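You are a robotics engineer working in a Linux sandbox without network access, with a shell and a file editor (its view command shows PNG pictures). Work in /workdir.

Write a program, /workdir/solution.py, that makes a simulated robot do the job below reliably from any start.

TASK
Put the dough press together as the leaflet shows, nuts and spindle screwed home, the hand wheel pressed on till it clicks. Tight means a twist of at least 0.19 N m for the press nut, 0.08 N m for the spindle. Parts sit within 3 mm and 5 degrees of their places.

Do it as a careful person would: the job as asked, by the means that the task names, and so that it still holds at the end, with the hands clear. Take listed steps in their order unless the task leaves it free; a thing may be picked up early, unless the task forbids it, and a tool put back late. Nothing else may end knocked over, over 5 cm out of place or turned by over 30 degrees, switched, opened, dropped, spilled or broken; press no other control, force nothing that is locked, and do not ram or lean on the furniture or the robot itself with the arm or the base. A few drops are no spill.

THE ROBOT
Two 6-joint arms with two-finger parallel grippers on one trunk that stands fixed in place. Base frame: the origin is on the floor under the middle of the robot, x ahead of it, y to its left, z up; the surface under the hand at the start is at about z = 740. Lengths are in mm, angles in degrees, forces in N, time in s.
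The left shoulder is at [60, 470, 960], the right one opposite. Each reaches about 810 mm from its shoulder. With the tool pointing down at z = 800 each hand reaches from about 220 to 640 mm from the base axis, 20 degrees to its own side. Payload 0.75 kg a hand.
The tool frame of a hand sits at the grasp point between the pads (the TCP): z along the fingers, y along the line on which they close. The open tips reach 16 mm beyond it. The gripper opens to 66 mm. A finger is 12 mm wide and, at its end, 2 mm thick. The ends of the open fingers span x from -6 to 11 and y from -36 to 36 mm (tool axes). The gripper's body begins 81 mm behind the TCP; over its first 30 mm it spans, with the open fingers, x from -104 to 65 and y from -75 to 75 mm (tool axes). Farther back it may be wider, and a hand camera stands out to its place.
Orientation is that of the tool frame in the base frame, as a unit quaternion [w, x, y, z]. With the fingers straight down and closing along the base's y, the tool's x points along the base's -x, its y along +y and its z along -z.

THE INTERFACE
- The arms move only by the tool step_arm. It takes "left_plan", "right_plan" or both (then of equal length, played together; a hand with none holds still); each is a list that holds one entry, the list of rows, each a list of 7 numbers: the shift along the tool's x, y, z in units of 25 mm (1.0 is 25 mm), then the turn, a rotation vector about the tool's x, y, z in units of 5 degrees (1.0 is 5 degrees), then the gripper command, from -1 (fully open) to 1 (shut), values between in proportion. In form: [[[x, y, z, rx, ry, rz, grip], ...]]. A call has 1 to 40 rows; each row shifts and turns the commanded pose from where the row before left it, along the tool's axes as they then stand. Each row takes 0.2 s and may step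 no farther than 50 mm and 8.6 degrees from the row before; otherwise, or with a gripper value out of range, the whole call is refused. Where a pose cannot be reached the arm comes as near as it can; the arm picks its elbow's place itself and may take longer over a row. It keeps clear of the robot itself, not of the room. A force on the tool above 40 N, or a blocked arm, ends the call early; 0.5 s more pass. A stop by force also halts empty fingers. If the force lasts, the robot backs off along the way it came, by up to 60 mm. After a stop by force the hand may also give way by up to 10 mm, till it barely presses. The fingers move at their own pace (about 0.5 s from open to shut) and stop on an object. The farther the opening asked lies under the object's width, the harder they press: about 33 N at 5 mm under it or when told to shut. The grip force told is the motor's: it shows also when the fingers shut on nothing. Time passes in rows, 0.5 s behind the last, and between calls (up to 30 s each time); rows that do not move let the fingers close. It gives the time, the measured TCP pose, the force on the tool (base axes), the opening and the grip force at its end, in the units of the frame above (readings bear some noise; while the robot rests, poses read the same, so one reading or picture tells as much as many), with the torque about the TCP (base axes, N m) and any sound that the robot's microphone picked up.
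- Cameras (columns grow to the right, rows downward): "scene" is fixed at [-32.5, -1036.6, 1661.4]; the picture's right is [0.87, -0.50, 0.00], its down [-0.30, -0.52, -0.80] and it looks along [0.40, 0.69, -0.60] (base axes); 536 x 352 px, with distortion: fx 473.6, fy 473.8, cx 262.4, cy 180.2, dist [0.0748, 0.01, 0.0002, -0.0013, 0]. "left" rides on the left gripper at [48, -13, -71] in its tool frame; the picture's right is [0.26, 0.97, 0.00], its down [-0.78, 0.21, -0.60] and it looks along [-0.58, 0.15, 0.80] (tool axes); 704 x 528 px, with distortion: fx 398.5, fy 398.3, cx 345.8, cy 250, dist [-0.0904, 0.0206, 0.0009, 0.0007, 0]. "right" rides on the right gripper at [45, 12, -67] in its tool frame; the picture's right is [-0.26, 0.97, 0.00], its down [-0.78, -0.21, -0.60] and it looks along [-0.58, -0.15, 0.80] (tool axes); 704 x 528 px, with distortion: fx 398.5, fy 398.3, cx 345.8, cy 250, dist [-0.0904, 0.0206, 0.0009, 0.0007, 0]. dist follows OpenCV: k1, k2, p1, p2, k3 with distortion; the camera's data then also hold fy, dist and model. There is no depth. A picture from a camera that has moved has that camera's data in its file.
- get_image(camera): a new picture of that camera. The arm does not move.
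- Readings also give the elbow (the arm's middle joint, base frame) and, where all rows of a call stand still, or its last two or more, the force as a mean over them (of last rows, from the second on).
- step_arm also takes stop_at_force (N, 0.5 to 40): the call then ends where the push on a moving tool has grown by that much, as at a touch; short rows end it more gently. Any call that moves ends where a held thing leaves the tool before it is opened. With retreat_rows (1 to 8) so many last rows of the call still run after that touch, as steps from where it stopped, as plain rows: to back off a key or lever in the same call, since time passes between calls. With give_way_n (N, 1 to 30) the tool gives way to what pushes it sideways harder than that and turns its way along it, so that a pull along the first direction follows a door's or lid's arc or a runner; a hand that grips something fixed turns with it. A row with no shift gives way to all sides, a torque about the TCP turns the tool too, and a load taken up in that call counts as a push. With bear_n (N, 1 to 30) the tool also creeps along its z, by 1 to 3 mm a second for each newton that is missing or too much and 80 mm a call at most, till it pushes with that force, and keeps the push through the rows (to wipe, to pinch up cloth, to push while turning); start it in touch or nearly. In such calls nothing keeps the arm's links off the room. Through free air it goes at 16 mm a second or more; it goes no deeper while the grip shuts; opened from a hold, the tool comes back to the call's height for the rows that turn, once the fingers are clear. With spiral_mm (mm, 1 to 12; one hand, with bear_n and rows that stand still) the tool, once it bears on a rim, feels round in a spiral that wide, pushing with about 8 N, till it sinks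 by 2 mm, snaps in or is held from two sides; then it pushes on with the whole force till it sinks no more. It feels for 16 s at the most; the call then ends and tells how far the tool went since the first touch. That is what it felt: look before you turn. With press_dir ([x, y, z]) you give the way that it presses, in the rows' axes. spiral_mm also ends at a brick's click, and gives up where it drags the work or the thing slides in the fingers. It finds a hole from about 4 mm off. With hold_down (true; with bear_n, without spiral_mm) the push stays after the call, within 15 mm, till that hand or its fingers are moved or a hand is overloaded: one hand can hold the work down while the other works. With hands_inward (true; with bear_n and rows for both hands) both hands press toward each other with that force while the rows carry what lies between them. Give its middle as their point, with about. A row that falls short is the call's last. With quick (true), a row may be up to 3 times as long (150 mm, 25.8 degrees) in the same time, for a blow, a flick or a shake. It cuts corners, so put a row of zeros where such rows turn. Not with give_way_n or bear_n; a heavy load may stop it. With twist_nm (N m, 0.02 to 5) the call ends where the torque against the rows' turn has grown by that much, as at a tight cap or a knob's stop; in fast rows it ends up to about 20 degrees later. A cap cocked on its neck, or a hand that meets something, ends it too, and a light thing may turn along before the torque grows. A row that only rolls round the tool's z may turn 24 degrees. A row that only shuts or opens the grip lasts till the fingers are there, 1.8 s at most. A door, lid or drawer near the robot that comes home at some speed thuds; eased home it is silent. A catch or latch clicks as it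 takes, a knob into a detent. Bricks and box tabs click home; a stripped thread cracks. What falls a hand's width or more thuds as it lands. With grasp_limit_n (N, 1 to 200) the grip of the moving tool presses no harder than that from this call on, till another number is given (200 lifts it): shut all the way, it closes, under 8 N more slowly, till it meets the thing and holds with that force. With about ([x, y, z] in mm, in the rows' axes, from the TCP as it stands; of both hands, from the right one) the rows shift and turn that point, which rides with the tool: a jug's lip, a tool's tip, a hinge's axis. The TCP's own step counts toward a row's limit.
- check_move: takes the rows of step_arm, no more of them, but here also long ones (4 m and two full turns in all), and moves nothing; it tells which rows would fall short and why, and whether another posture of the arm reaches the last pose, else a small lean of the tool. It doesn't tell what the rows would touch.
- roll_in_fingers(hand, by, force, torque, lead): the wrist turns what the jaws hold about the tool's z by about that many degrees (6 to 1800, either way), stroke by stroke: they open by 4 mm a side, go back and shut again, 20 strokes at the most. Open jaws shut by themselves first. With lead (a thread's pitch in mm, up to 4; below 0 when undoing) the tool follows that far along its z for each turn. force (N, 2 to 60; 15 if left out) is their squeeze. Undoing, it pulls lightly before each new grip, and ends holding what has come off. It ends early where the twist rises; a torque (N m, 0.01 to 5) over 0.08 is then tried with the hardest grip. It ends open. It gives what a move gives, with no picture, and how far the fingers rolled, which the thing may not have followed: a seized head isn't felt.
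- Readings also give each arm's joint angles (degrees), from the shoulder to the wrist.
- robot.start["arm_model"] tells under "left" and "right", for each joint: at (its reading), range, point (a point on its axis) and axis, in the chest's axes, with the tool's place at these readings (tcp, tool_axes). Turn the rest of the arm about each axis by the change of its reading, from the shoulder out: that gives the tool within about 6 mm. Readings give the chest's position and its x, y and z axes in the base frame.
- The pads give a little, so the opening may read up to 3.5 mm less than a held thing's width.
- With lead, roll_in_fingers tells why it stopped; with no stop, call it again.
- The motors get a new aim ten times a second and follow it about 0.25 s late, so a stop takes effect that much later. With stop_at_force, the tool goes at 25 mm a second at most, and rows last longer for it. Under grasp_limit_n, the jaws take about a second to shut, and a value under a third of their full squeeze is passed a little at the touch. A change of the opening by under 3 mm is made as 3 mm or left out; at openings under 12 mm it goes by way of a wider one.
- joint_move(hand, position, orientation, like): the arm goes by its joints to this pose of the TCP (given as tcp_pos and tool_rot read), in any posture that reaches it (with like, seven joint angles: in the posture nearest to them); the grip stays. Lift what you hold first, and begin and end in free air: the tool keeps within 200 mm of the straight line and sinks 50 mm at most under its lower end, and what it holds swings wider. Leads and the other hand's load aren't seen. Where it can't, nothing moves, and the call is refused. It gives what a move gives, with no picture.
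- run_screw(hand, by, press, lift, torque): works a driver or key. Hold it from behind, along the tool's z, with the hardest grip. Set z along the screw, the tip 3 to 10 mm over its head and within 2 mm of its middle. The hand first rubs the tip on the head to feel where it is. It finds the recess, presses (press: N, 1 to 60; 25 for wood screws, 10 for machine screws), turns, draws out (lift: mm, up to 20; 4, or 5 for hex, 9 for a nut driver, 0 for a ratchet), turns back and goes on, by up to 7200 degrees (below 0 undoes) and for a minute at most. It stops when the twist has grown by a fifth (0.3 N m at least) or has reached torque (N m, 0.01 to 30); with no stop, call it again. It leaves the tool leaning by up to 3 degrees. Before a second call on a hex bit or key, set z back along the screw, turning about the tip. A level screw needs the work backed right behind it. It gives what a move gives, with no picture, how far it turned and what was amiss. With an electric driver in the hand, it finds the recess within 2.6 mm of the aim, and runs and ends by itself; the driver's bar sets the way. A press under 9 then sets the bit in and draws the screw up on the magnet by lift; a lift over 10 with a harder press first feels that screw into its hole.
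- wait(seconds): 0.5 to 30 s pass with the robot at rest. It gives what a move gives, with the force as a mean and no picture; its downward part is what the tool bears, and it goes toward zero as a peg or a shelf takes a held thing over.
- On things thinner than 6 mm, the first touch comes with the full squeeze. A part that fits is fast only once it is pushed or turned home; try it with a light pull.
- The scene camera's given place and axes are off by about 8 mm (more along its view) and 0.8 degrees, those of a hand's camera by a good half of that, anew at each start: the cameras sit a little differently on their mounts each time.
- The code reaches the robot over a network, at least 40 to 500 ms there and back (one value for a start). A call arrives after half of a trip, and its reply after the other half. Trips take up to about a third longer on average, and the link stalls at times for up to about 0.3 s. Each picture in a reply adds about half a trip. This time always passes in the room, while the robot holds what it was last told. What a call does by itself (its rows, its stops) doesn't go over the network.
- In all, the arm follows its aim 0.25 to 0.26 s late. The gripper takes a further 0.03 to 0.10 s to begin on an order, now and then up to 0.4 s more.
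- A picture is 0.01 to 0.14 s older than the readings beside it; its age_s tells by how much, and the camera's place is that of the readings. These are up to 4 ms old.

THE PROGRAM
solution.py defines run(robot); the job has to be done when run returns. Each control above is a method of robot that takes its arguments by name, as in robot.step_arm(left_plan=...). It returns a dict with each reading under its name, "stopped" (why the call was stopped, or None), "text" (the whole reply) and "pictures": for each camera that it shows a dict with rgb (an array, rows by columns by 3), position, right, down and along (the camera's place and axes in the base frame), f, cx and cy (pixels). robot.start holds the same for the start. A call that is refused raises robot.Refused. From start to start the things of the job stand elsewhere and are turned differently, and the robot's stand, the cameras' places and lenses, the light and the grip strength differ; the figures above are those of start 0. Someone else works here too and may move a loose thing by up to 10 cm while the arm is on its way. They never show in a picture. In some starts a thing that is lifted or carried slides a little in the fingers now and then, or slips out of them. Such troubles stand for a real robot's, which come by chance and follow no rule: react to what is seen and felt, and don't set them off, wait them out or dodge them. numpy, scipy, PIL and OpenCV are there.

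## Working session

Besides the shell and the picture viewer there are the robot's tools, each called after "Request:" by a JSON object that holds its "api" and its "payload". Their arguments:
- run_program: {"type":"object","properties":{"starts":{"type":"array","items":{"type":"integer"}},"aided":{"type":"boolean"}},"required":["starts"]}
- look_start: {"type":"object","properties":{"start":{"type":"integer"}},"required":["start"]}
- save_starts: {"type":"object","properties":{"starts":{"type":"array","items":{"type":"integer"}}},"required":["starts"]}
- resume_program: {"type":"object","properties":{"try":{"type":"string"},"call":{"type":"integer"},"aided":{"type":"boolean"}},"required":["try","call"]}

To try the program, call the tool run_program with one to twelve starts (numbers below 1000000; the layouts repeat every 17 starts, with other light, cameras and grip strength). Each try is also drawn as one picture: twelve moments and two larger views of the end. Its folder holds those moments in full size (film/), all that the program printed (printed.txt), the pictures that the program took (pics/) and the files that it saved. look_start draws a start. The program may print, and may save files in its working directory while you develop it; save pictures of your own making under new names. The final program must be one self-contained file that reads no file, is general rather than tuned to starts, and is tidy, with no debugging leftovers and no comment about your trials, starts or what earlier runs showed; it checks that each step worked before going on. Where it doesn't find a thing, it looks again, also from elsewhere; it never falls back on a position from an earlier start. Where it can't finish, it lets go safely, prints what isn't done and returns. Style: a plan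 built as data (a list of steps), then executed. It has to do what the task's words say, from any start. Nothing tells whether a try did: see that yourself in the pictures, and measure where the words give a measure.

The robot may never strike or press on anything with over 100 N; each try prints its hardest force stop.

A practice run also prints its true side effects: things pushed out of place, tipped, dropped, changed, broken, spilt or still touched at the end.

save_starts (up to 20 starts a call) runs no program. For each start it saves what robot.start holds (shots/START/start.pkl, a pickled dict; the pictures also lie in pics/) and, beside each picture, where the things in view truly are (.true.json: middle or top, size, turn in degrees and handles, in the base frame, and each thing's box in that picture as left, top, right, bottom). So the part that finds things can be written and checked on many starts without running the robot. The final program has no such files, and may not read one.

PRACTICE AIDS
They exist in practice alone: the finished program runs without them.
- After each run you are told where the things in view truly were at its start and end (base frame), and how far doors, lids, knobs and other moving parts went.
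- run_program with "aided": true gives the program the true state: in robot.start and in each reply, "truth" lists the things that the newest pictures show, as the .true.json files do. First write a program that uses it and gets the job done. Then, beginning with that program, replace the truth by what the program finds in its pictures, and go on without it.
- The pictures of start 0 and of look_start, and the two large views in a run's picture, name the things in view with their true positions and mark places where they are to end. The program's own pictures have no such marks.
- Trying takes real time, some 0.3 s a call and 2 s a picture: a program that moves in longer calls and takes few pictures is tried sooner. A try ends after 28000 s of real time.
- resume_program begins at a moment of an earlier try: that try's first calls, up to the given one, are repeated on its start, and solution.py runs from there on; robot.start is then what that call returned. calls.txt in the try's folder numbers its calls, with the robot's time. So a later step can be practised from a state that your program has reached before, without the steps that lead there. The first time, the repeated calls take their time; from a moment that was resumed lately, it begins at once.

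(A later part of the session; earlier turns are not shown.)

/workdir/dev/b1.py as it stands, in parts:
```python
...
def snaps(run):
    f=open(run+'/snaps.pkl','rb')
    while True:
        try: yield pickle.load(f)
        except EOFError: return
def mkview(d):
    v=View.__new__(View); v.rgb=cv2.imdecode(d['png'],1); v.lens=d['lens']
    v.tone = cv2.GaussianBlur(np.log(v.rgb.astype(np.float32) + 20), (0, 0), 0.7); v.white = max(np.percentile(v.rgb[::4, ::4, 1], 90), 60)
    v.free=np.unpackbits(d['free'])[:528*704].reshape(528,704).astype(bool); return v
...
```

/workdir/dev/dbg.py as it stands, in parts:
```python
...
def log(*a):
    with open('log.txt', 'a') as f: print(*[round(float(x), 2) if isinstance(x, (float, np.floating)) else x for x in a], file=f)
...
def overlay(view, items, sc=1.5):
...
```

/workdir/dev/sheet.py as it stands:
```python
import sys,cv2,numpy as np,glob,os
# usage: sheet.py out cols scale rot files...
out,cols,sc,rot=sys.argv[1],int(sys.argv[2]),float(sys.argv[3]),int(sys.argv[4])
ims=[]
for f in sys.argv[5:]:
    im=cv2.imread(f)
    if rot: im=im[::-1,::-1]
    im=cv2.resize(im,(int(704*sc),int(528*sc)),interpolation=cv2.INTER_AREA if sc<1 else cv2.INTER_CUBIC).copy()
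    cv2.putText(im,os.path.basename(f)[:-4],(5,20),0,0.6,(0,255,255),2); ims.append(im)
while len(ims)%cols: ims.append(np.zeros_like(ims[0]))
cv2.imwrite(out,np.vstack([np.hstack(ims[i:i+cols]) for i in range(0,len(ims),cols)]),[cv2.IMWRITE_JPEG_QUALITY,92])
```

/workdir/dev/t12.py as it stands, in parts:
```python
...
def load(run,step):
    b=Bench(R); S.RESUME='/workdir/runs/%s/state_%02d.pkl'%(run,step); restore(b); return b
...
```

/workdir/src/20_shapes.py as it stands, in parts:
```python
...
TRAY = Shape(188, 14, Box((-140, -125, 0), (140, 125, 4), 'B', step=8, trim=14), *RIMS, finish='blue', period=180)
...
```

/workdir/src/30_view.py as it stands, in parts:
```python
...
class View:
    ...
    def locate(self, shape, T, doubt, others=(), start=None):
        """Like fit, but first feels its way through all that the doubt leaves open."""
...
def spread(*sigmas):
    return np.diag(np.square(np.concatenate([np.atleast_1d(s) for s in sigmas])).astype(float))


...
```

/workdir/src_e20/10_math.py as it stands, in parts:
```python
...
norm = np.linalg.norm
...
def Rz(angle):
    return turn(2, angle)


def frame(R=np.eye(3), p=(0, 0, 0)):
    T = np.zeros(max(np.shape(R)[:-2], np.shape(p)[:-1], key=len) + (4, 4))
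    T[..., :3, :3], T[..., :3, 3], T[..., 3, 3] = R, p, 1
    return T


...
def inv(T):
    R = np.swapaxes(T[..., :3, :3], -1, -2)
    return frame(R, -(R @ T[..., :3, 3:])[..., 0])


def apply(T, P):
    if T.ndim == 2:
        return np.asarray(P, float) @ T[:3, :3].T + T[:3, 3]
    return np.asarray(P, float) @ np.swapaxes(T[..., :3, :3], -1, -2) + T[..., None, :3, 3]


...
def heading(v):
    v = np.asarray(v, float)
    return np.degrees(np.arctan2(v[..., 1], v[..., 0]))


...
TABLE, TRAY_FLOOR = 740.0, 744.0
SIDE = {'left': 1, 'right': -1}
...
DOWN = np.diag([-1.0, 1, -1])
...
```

View /workdir/runs/019_start45/film.png

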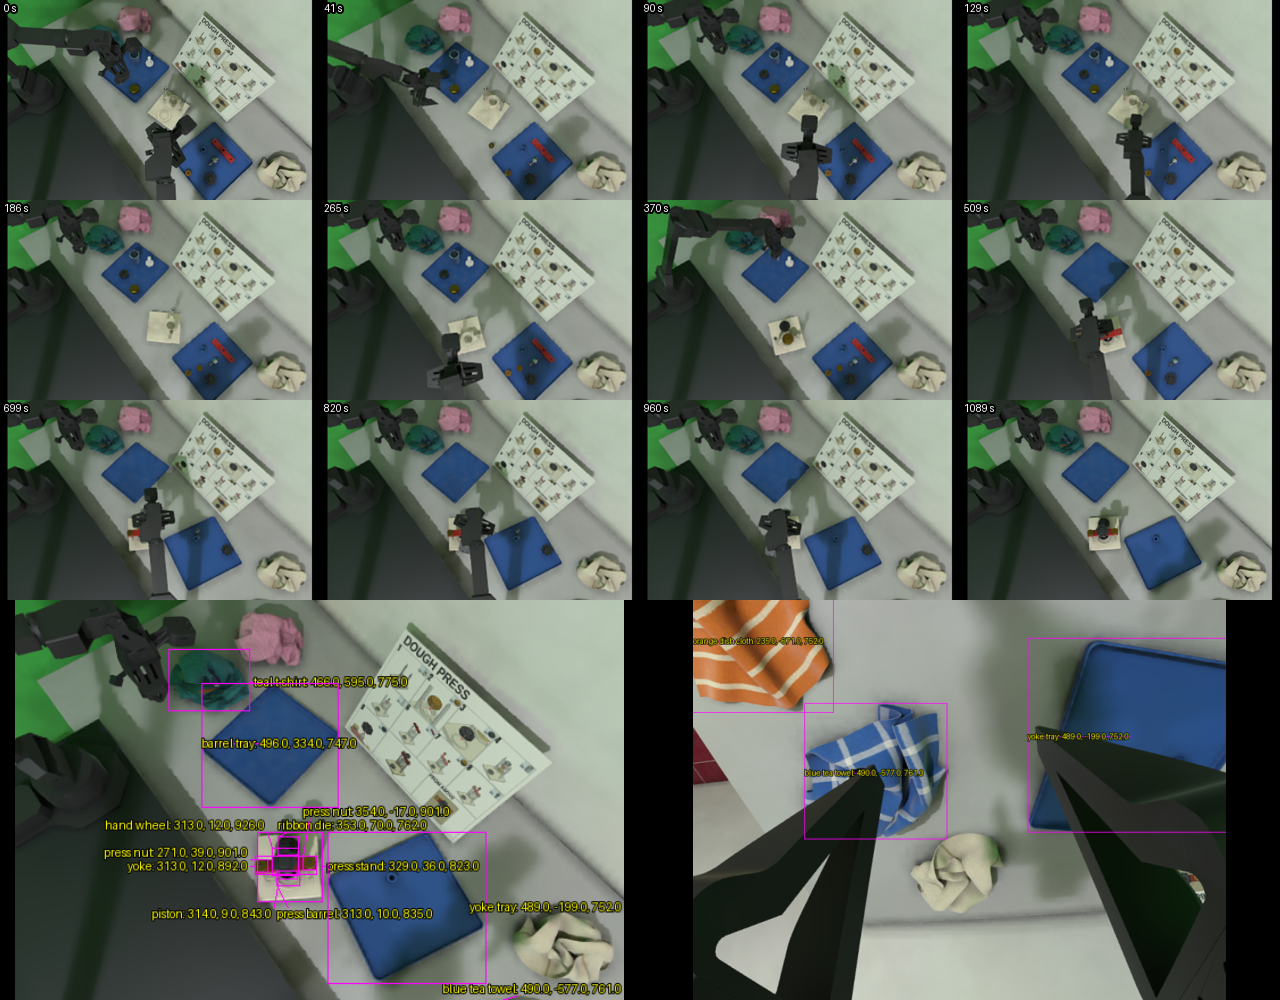

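```bash
cd /workdir; R=runs/019_start45; python dev/sheet.py /tmp/a.jpg 3 0.66 0 $(ls $R/*second_nut.jpg | head -2) $(ls $R/*.jpg | grep -A2 second_nut | grep held | head -1) runs/019_start4[046]/s001_leaflet.jpg
```

```text
(no output)
```

View /tmp/a.jpg

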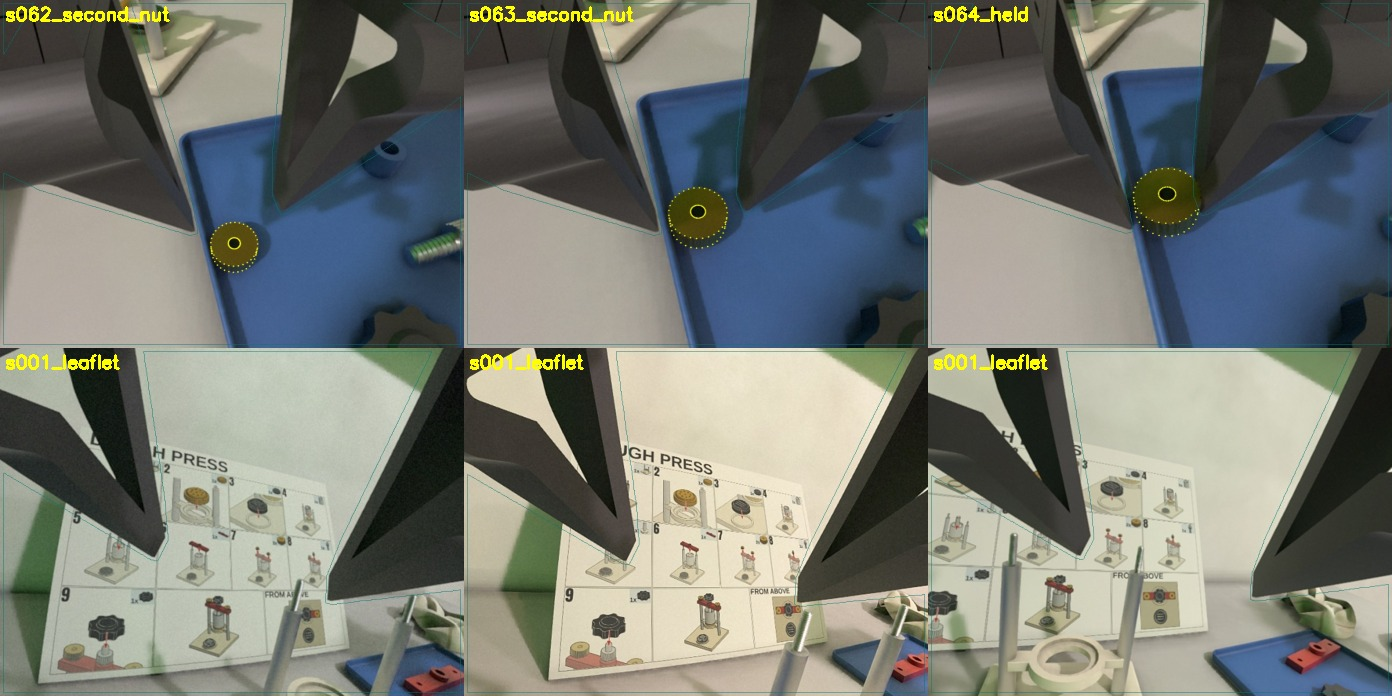

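```bash
cd /workdir; python - <<'E'
import cv2,glob,numpy as np
ims=[cv2.resize(cv2.imread(f'runs/019_start{s}/s001_leaflet.jpg')[200:760,40:900],None,fx=.42,fy=.42,interpolation=cv2.INTER_AREA) for s in (41,42,43,45,47,48,49)]
ims.append(ims[0]*0)
cv2.imwrite('/tmp/a.jpg',np.vstack([np.hstack(ims[:4]),np.hstack(ims[4:])]))
E
```

```text
(no output)
```

View /tmp/a.jpg

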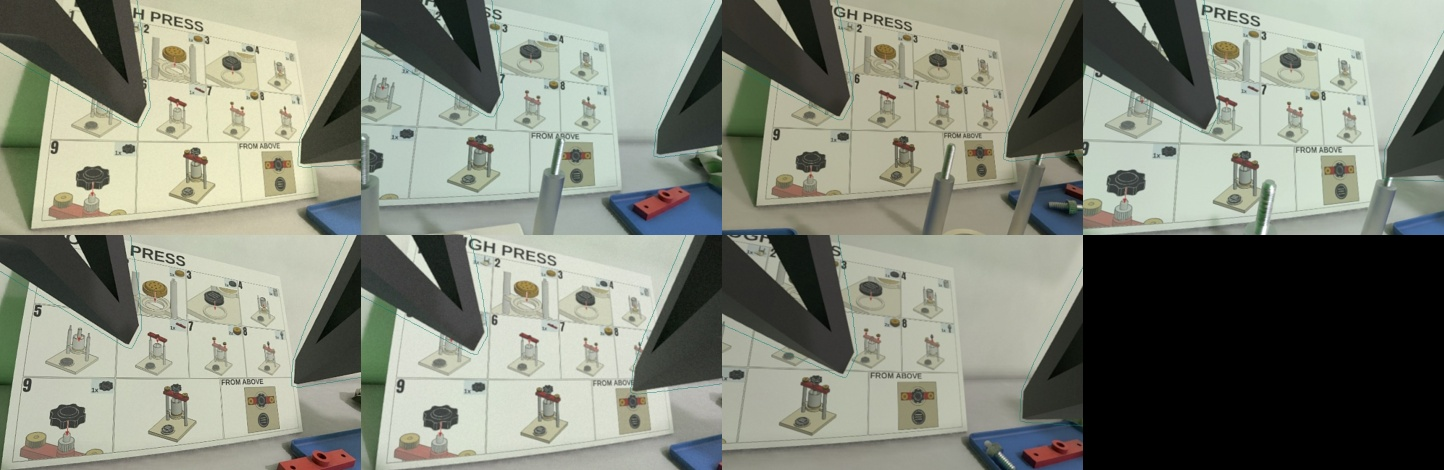

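```bash
cd /workdir
python - <<'E'
import re,glob,collections,numpy as np
D=collections.defaultdict(list);F=collections.defaultdict(list);L=collections.defaultdict(list)
for f in sorted(glob.glob('runs/01[789]_*/log.txt')):
    step=0
    for l in open(f):
        if l.startswith('=== STEP'): step=int(l.split()[2])
        m=re.match(r'  find ([a-z ]+) (\[.*)',l)
        if m and step in(1,2) and 'tray' not in m[1]:
            c=eval(m[2])
            if not c: print(f,m[1],'none'); continue
            D[m[1]].append(c[0][1:4])
            far=[x for x in c[1:] if np.linalg.norm(np.subtract(x[0],c[0][0]))>20]
            if far and 'nut' not in m[1]: F[m[1]].append(far[0][1:4])
        m=re.match(r'  loose ([a-z ]+) (\(.*\)) \[',l)
        if m and '019_start44' not in f: L[m[1]].append(eval(m[2])[:3])
np.set_printoptions(precision=2,suppress=True,linewidth=200)
for k in D:
    a=np.array(D[k]);print(k,len(a),'q',np.percentile(a[:,0],[0,10,50]),'paint',np.percentile(a[:,1],[0,10,50]),'merit',np.percentile(a[:,2],[0,10,50]), 'false merit',np.sort(np.array(F[k])[:,2])[-3:] if F[k] else '')
    if L[k]:
        a=np.array(L[k]);print('    close',len(a),'q',np.percentile(a[:,0],[5,15,50]),'paint',np.percentile(a[:,1],[5,15,50]),'merit',np.percentile(a[:,2],[5,15,50]))
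E
cat dev/b1.py dev/t12.py; cat dev/build.py
```

```text
noodle die 16 q [0.58 0.66 0.74] paint [0.87 0.91 0.92] merit [1.5  1.56 1.66] false merit 
    close 31 q [0.73 0.77 0.83] paint [0.85 0.87 0.93] merit [1.65 1.69 1.75]
ribbon die 16 q [0.63 0.69 0.72] paint [0.91 0.91 0.93] merit [1.57 1.6  1.65] false merit 
    close 95 q [0.73 0.79 0.8 ] paint [0.25 0.27 0.9 ] merit [1.05 1.08 1.68]
piston 16 q [0.63 0.68 0.76] paint [0.76 0.9  0.95] merit [1.3  1.5  1.65] false merit 
    close 38 q [0.21 0.33 0.78] paint [0.51 0.74 0.94] merit [0.59 0.92 1.71]
barrel 16 q [0.67 0.74 0.81] paint [1. 1. 1.] merit [1.67 1.74 1.81] false merit [1.41 1.42 1.42]
    close 31 q [0.83 0.88 0.93] paint [1. 1. 1.] merit [1.83 1.88 1.93]
yoke 16 q [0.73 0.74 0.82] paint [0.94 0.95 0.96] merit [1.69 1.69 1.77] false merit 
    close 24 q [0.82 0.85 0.89] paint [0.83 0.9  0.95] merit [1.69 1.74 1.83]
hand wheel 16 q [0.73 0.74 0.81] paint [0.79 0.81 0.83] merit [1.5  1.52 1.6 ] false merit [0.69 0.73 0.86]
    close 13 q [0.42 0.63 0.72] paint [0.48 0.81 0.83] merit [0.85 1.4  1.47]
first nut 16 q [0.62 0.67 0.77] paint [0.88 0.89 0.93] merit [1.54 1.6  1.69] false merit 
    close 48 q [0.67 0.71 0.76] paint [0.87 0.91 0.93] merit [1.58 1.61 1.69]
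second nut 16 q [0.59 0.63 0.71] paint [0.85 0.88 0.92] merit [1.52 1.56 1.62] false merit 
    close 36 q [0.65 0.68 0.75] paint [0.88 0.89 0.9 ] merit [1.58 1.61 1.65]
spindle 16 q [0.53 0.56 0.61] paint [0.82 0.84 0.9 ] merit [1.11 1.29 1.44] false merit [1.15 1.16 1.26]
    close 33 q [0.14 0.31 0.57] paint [0.36 0.67 0.75] merit [0.39 0.94 1.24]
socket 16 q [0.74 0.75 0.8 ] paint [1. 1. 1.] merit [1.74 1.75 1.8 ] false merit 
import sys,re,pickle,glob,numpy as np
sys.path.insert(0,'/workdir'); import solution as S
from solution import *
def snaps(run):
    f=open(run+'/snaps.pkl','rb')
    while True:
        try: yield pickle.load(f)
        except EOFError: return
def mkview(d):
    v=View.__new__(View); v.rgb=cv2.imdecode(d['png'],1); v.lens=d['lens']
    v.tone = cv2.GaussianBlur(np.log(v.rgb.astype(np.float32) + 20), (0, 0), 0.7); v.white = max(np.percentile(v.rgb[::4, ::4, 1], 90), 60)
    v.free=np.unpackbits(d['free'])[:528*704].reshape(528,704).astype(bool); return v
if __name__=='__main__':
  for run in sorted(glob.glob('/workdir/runs/017*')):
    rows={}
    for d in snaps(run):
        if 'watch' in d['name']:
            (sn,st),(pn,pt)=d['items']
            P=inv(st)@pt
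            seat={'NUT':np.array([np.sign(P[0,3])*POST_X,POST_Y]),'RIBBON_DIE':np.array([0,RING_Y])}.get(pn,np.array([0,POST_Y]))
            mid=apply(P,(0,0,getattr(S,pn).height/2))
            off=np.r_[mid[:2]-seat,0]
            look=(inv(st))[:3,2].copy(); look[2]=0; look/=norm(look)
            dist=norm(pt[:3,3])
            rows.setdefault(pn,[]).append((off@look,np.cross(look,off)[2],P[2,3],dist,lean(P)))
    print(run[-7:])
    for k,v in rows.items():
        v=np.array(v); print('  ',k,len(v),'along',v[:,0].mean().round(2),v[:,0].std().round(2),'across',v[:,1].mean().round(2),v[:,1].std().round(2),'z',v[-1,2].round(2),'dist',v[:,3].mean().round(),'lean',v[:,4].mean().round(1))
import sys,pickle,time,os; sys.path.insert(0,'/workdir'); os.chdir('/tmp')
import solution as S
from solution import *
S.log=lambda *a: print(*a)
class R:
    start=pickle.load(open('/workdir/shots/0/start.pkl','rb'))
    class Refused(Exception): pass
def load(run,step):
    b=Bench(R); S.RESUME='/workdir/runs/%s/state_%02d.pkl'%(run,step); restore(b); return b
if __name__=='__main__':
  for run in ('017_start34','017_start39','017_start36'):
    b=load(run,11); seat=PLAN[11][2]; part=b.parts['spindle']
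    g=best_grip(b,part,part.pose,b.gauge.stand@shift(z=seat.stop)@seat.place,seat.turns,part.holds[1:2],b.arms.values())
    print(run,g.score,b.gauge.state[24:])
    if g.score==NONE: continue
    arm=g.arm; arm.held,arm.hold,arm.grip,arm.opening=part,g.hold,inv(g.tool),0; part.pose=None; arm.gap=22
    goal=best_turn(b,arm,shift(z=seat.stop)@b.gauge.stand@seat.place,seat.turns)
    print(arm.hand,'grip[0,2]',arm.grip[0,2],'tilt',np.degrees(np.arctan2(g.tool[2,0],-g.tool[2,2])))
    arm.reading=inverse(arm.hand,shift(z=seat.entry-seat.stop+10)@goal@inv(arm.grip))-arm.error[:6]; arm.parked=False
    t=time.process_time(); Ts=side_views(b,arm); print(time.process_time()-t)
    h=b.other(arm)
    for T in Ts:
        t=time.process_time(); b.route(h,T); h.reading=inverse(h.hand,T); print('   ',h.reading.round(),round(time.process_time()-t,2))
import glob, sys, re
mode = sys.argv[1] if len(sys.argv) > 1 else 'dev'
s = ''.join(open(f).read() for f in sorted(glob.glob('/workdir/src/*.py')))
if mode == 'final':
    s = ''.join(l for l in s.splitlines(True) if not l.rstrip().endswith('#dbg'))
else:
    s += open('/workdir/dev/dbg.py').read()
    import os
    s += '\nSTOP = %s\n' % os.environ.get('STOP', 99)
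    if mode != 'dev':
        d = glob.glob('/workdir/runs/%s*' % mode)[0]
        s += '\nRESUME = %r\n' % ('%s/state_%02d.pkl' % (d, int(sys.argv[2])))
        import pickle; print(d, 'calls', pickle.load(open('%s/state_%02d.pkl' % (d, int(sys.argv[2])), 'rb'))['calls'])
compile(s, 'solution.py', 'exec')
open('/workdir/solution.py', 'w').write(s)
print(len(s.splitlines()), 'lines')
```

```bash
cd /workdir; cp -r src src_e23; cat dev/ed.py; cat > dev/t19.py <<'E'
# tray fit in close-ups
import sys; sys.path.insert(0,'/workdir/dev')
from b1 import *
import os
out=[]
for run in sorted(glob.glob('/workdir/runs/019*')):
    st=pickle.load(open(run+'/state_04.pkl','rb')); rows=[]
    for d in snaps(run):
        if d['name'][5:] in ('first_nut','second_nut','spindle','hand_wheel','yoke','piston','barrel','noodle_die','ribbon_die') and int(d['name'][1:4])<95:
            v=mkview(d); back=inv(d['camera'])
            pn,pt=d['items'][0]; P=d['camera']@pt
            T=min((st['things'][h+' tray']['pose'] for h in SIDE),key=lambda T:norm(T[:2,3]-P[:2,3]))
            T=frame(Rz(heading(T[:2,0])),(*T[:2,3],TABLE))
            m=v.locate(TRAY,back@T,spread(5,5,1.5,.3,.3,1.5),[(getattr(S,pn),pt)])
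            loc=apply(inv(T),P[:3,3]); loc2=apply(inv(d['camera']@m.pose),P[:3,3])
            edge=min(140-abs(loc[0]),125-abs(loc[1]))
            if edge<55 and edge>-40:
                rows.append('%s q%.2f n%d edge %.0f->%.0f'%(d['name'],m.quality,m.seen,edge,min(140-abs(loc2[0]),125-abs(loc2[1]))))
                if edge<25 and len(out)<60:
                    out.append(overlay(v,[(TRAY,m.pose),(TRAY,back@T)],1.0))
    print(run[-2:],rows[:8])
out=out[::max(1,len(out)//6)][:6]
cv2.imwrite('/tmp/a.jpg',np.vstack([np.hstack(out[i:i+2]) for i in range(0,len(out)-1,2)]))
E
python dev/t19.py
```

```text
def sub(f, a, b, n=1):
    p = '/workdir/src/' + f.removesuffix('.py') + '.py'; s = open(p).read()
    assert s.count(a) >= 1, (f, a)
    open(p, 'w').write(s.replace(a, b) if n == 0 else s.replace(a, b, n))
def cut(f, a, b, new):
    p = '/workdir/src/' + f.removesuffix('.py') + '.py'; s = open(p).read()
    i = s.index(a); j = len(s) if b is None else s.index(b, i)
    open(p, 'w').write(s[:i] + new + s[j:])
40 ['s010_first_nut q0.44 n123 edge 44->44', 's018_ribbon_die q0.54 n98 edge 38->39', 's019_ribbon_die q0.57 n52 edge 38->39', 's025_barrel q0.60 n46 edge 26->29', 's026_barrel q0.59 n44 edge 25->29', 's032_piston q0.48 n65 edge 52->50', 's033_piston q0.52 n51 edge 52->50', 's047_first_nut q0.46 n137 edge 44->44']
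41 ['s009_first_nut q0.53 n66 edge 48->48', 's010_noodle_die q0.55 n115 edge 31->33', 's011_noodle_die q0.51 n132 edge 31->31', 's017_ribbon_die q0.56 n160 edge 42->38', 's018_ribbon_die q0.64 n40 edge 43->38', 's024_barrel q0.72 n48 edge 47->44', 's025_barrel q0.49 n48 edge 48->40', 's045_first_nut q0.44 n82 edge 49->47']
42 ['s009_second_nut q0.47 n76 edge 40->43', 's013_first_nut q0.42 n75 edge 49->51', 's022_ribbon_die q0.18 n56 edge 48->31', 's023_ribbon_die q0.16 n46 edge 48->47', 's024_ribbon_die q0.15 n45 edge 48->50', 's031_barrel q0.24 n63 edge 49->47', 's032_barrel q0.24 n38 edge 3->3', 's033_barrel q0.27 n38 edge 3->4']
43 ['s006_noodle_die q0.46 n125 edge 30->32', 's007_noodle_die q0.55 n142 edge 30->33', 's013_ribbon_die q0.60 n158 edge 41->31', 's014_ribbon_die q0.53 n134 edge 40->32', 's030_piston q0.40 n51 edge 46->40', 's031_piston q0.45 n39 edge 46->36', 's045_first_nut q0.50 n52 edge 20->21', 's046_first_nut q0.49 n31 edge 20->21']
44 ['s009_first_nut q0.36 n66 edge 42->42', 's012_noodle_die q0.45 n92 edge 53->53', 's013_noodle_die q0.42 n70 edge 54->53', 's043_piston q0.57 n67 edge 33->33', 's044_piston q0.39 n57 edge 32->33', 's058_first_nut q0.40 n69 edge 42->42', 's059_first_nut q0.52 n72 edge 42->42', 's091_spindle q0.64 n13 edge 14->10']
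45 ['s006_first_nut q0.47 n44 edge -38->-40', 's007_first_nut q0.58 n33 edge -38->-42', 's031_piston q0.49 n61 edge 52->60', 's032_piston q0.53 n47 edge 51->60', 's062_second_nut q0.60 n64 edge 17->17', 's063_second_nut q0.64 n64 edge 17->17', 's078_spindle q0.25 n42 edge 18->26', 's079_spindle q0.21 n41 edge 18->29']
46 ['s009_second_nut q0.50 n96 edge 41->43', 's013_first_nut q0.58 n60 edge 43->45', 's014_noodle_die q0.52 n64 edge 44->48', 's015_noodle_die q0.34 n48 edge 44->49', 's027_ribbon_die q0.43 n85 edge 30->27', 's028_ribbon_die q0.49 n45 edge 30->29', 's044_piston q0.80 n39 edge 23->27', 's045_piston q0.70 n38 edge 23->27']
47 ['s013_ribbon_die q0.50 n72 edge 40->35']
48 ['s006_noodle_die q0.48 n146 edge 34->31', 's007_noodle_die q0.38 n131 edge 34->28', 's020_barrel q0.44 n54 edge 31->30', 's021_barrel q0.36 n45 edge 31->33', 's027_piston q0.51 n145 edge 39->35', 's028_piston q0.58 n139 edge 39->34', 's042_first_nut q0.66 n44 edge -29->-31', 's043_first_nut q0.50 n33 edge -29->-31']
49 ['s006_noodle_die q0.56 n61 edge 49->56', 's007_noodle_die q0.36 n61 edge 49->56', 's020_barrel q0.47 n53 edge 39->43', 's021_barrel q0.47 n44 edge 40->38']
```

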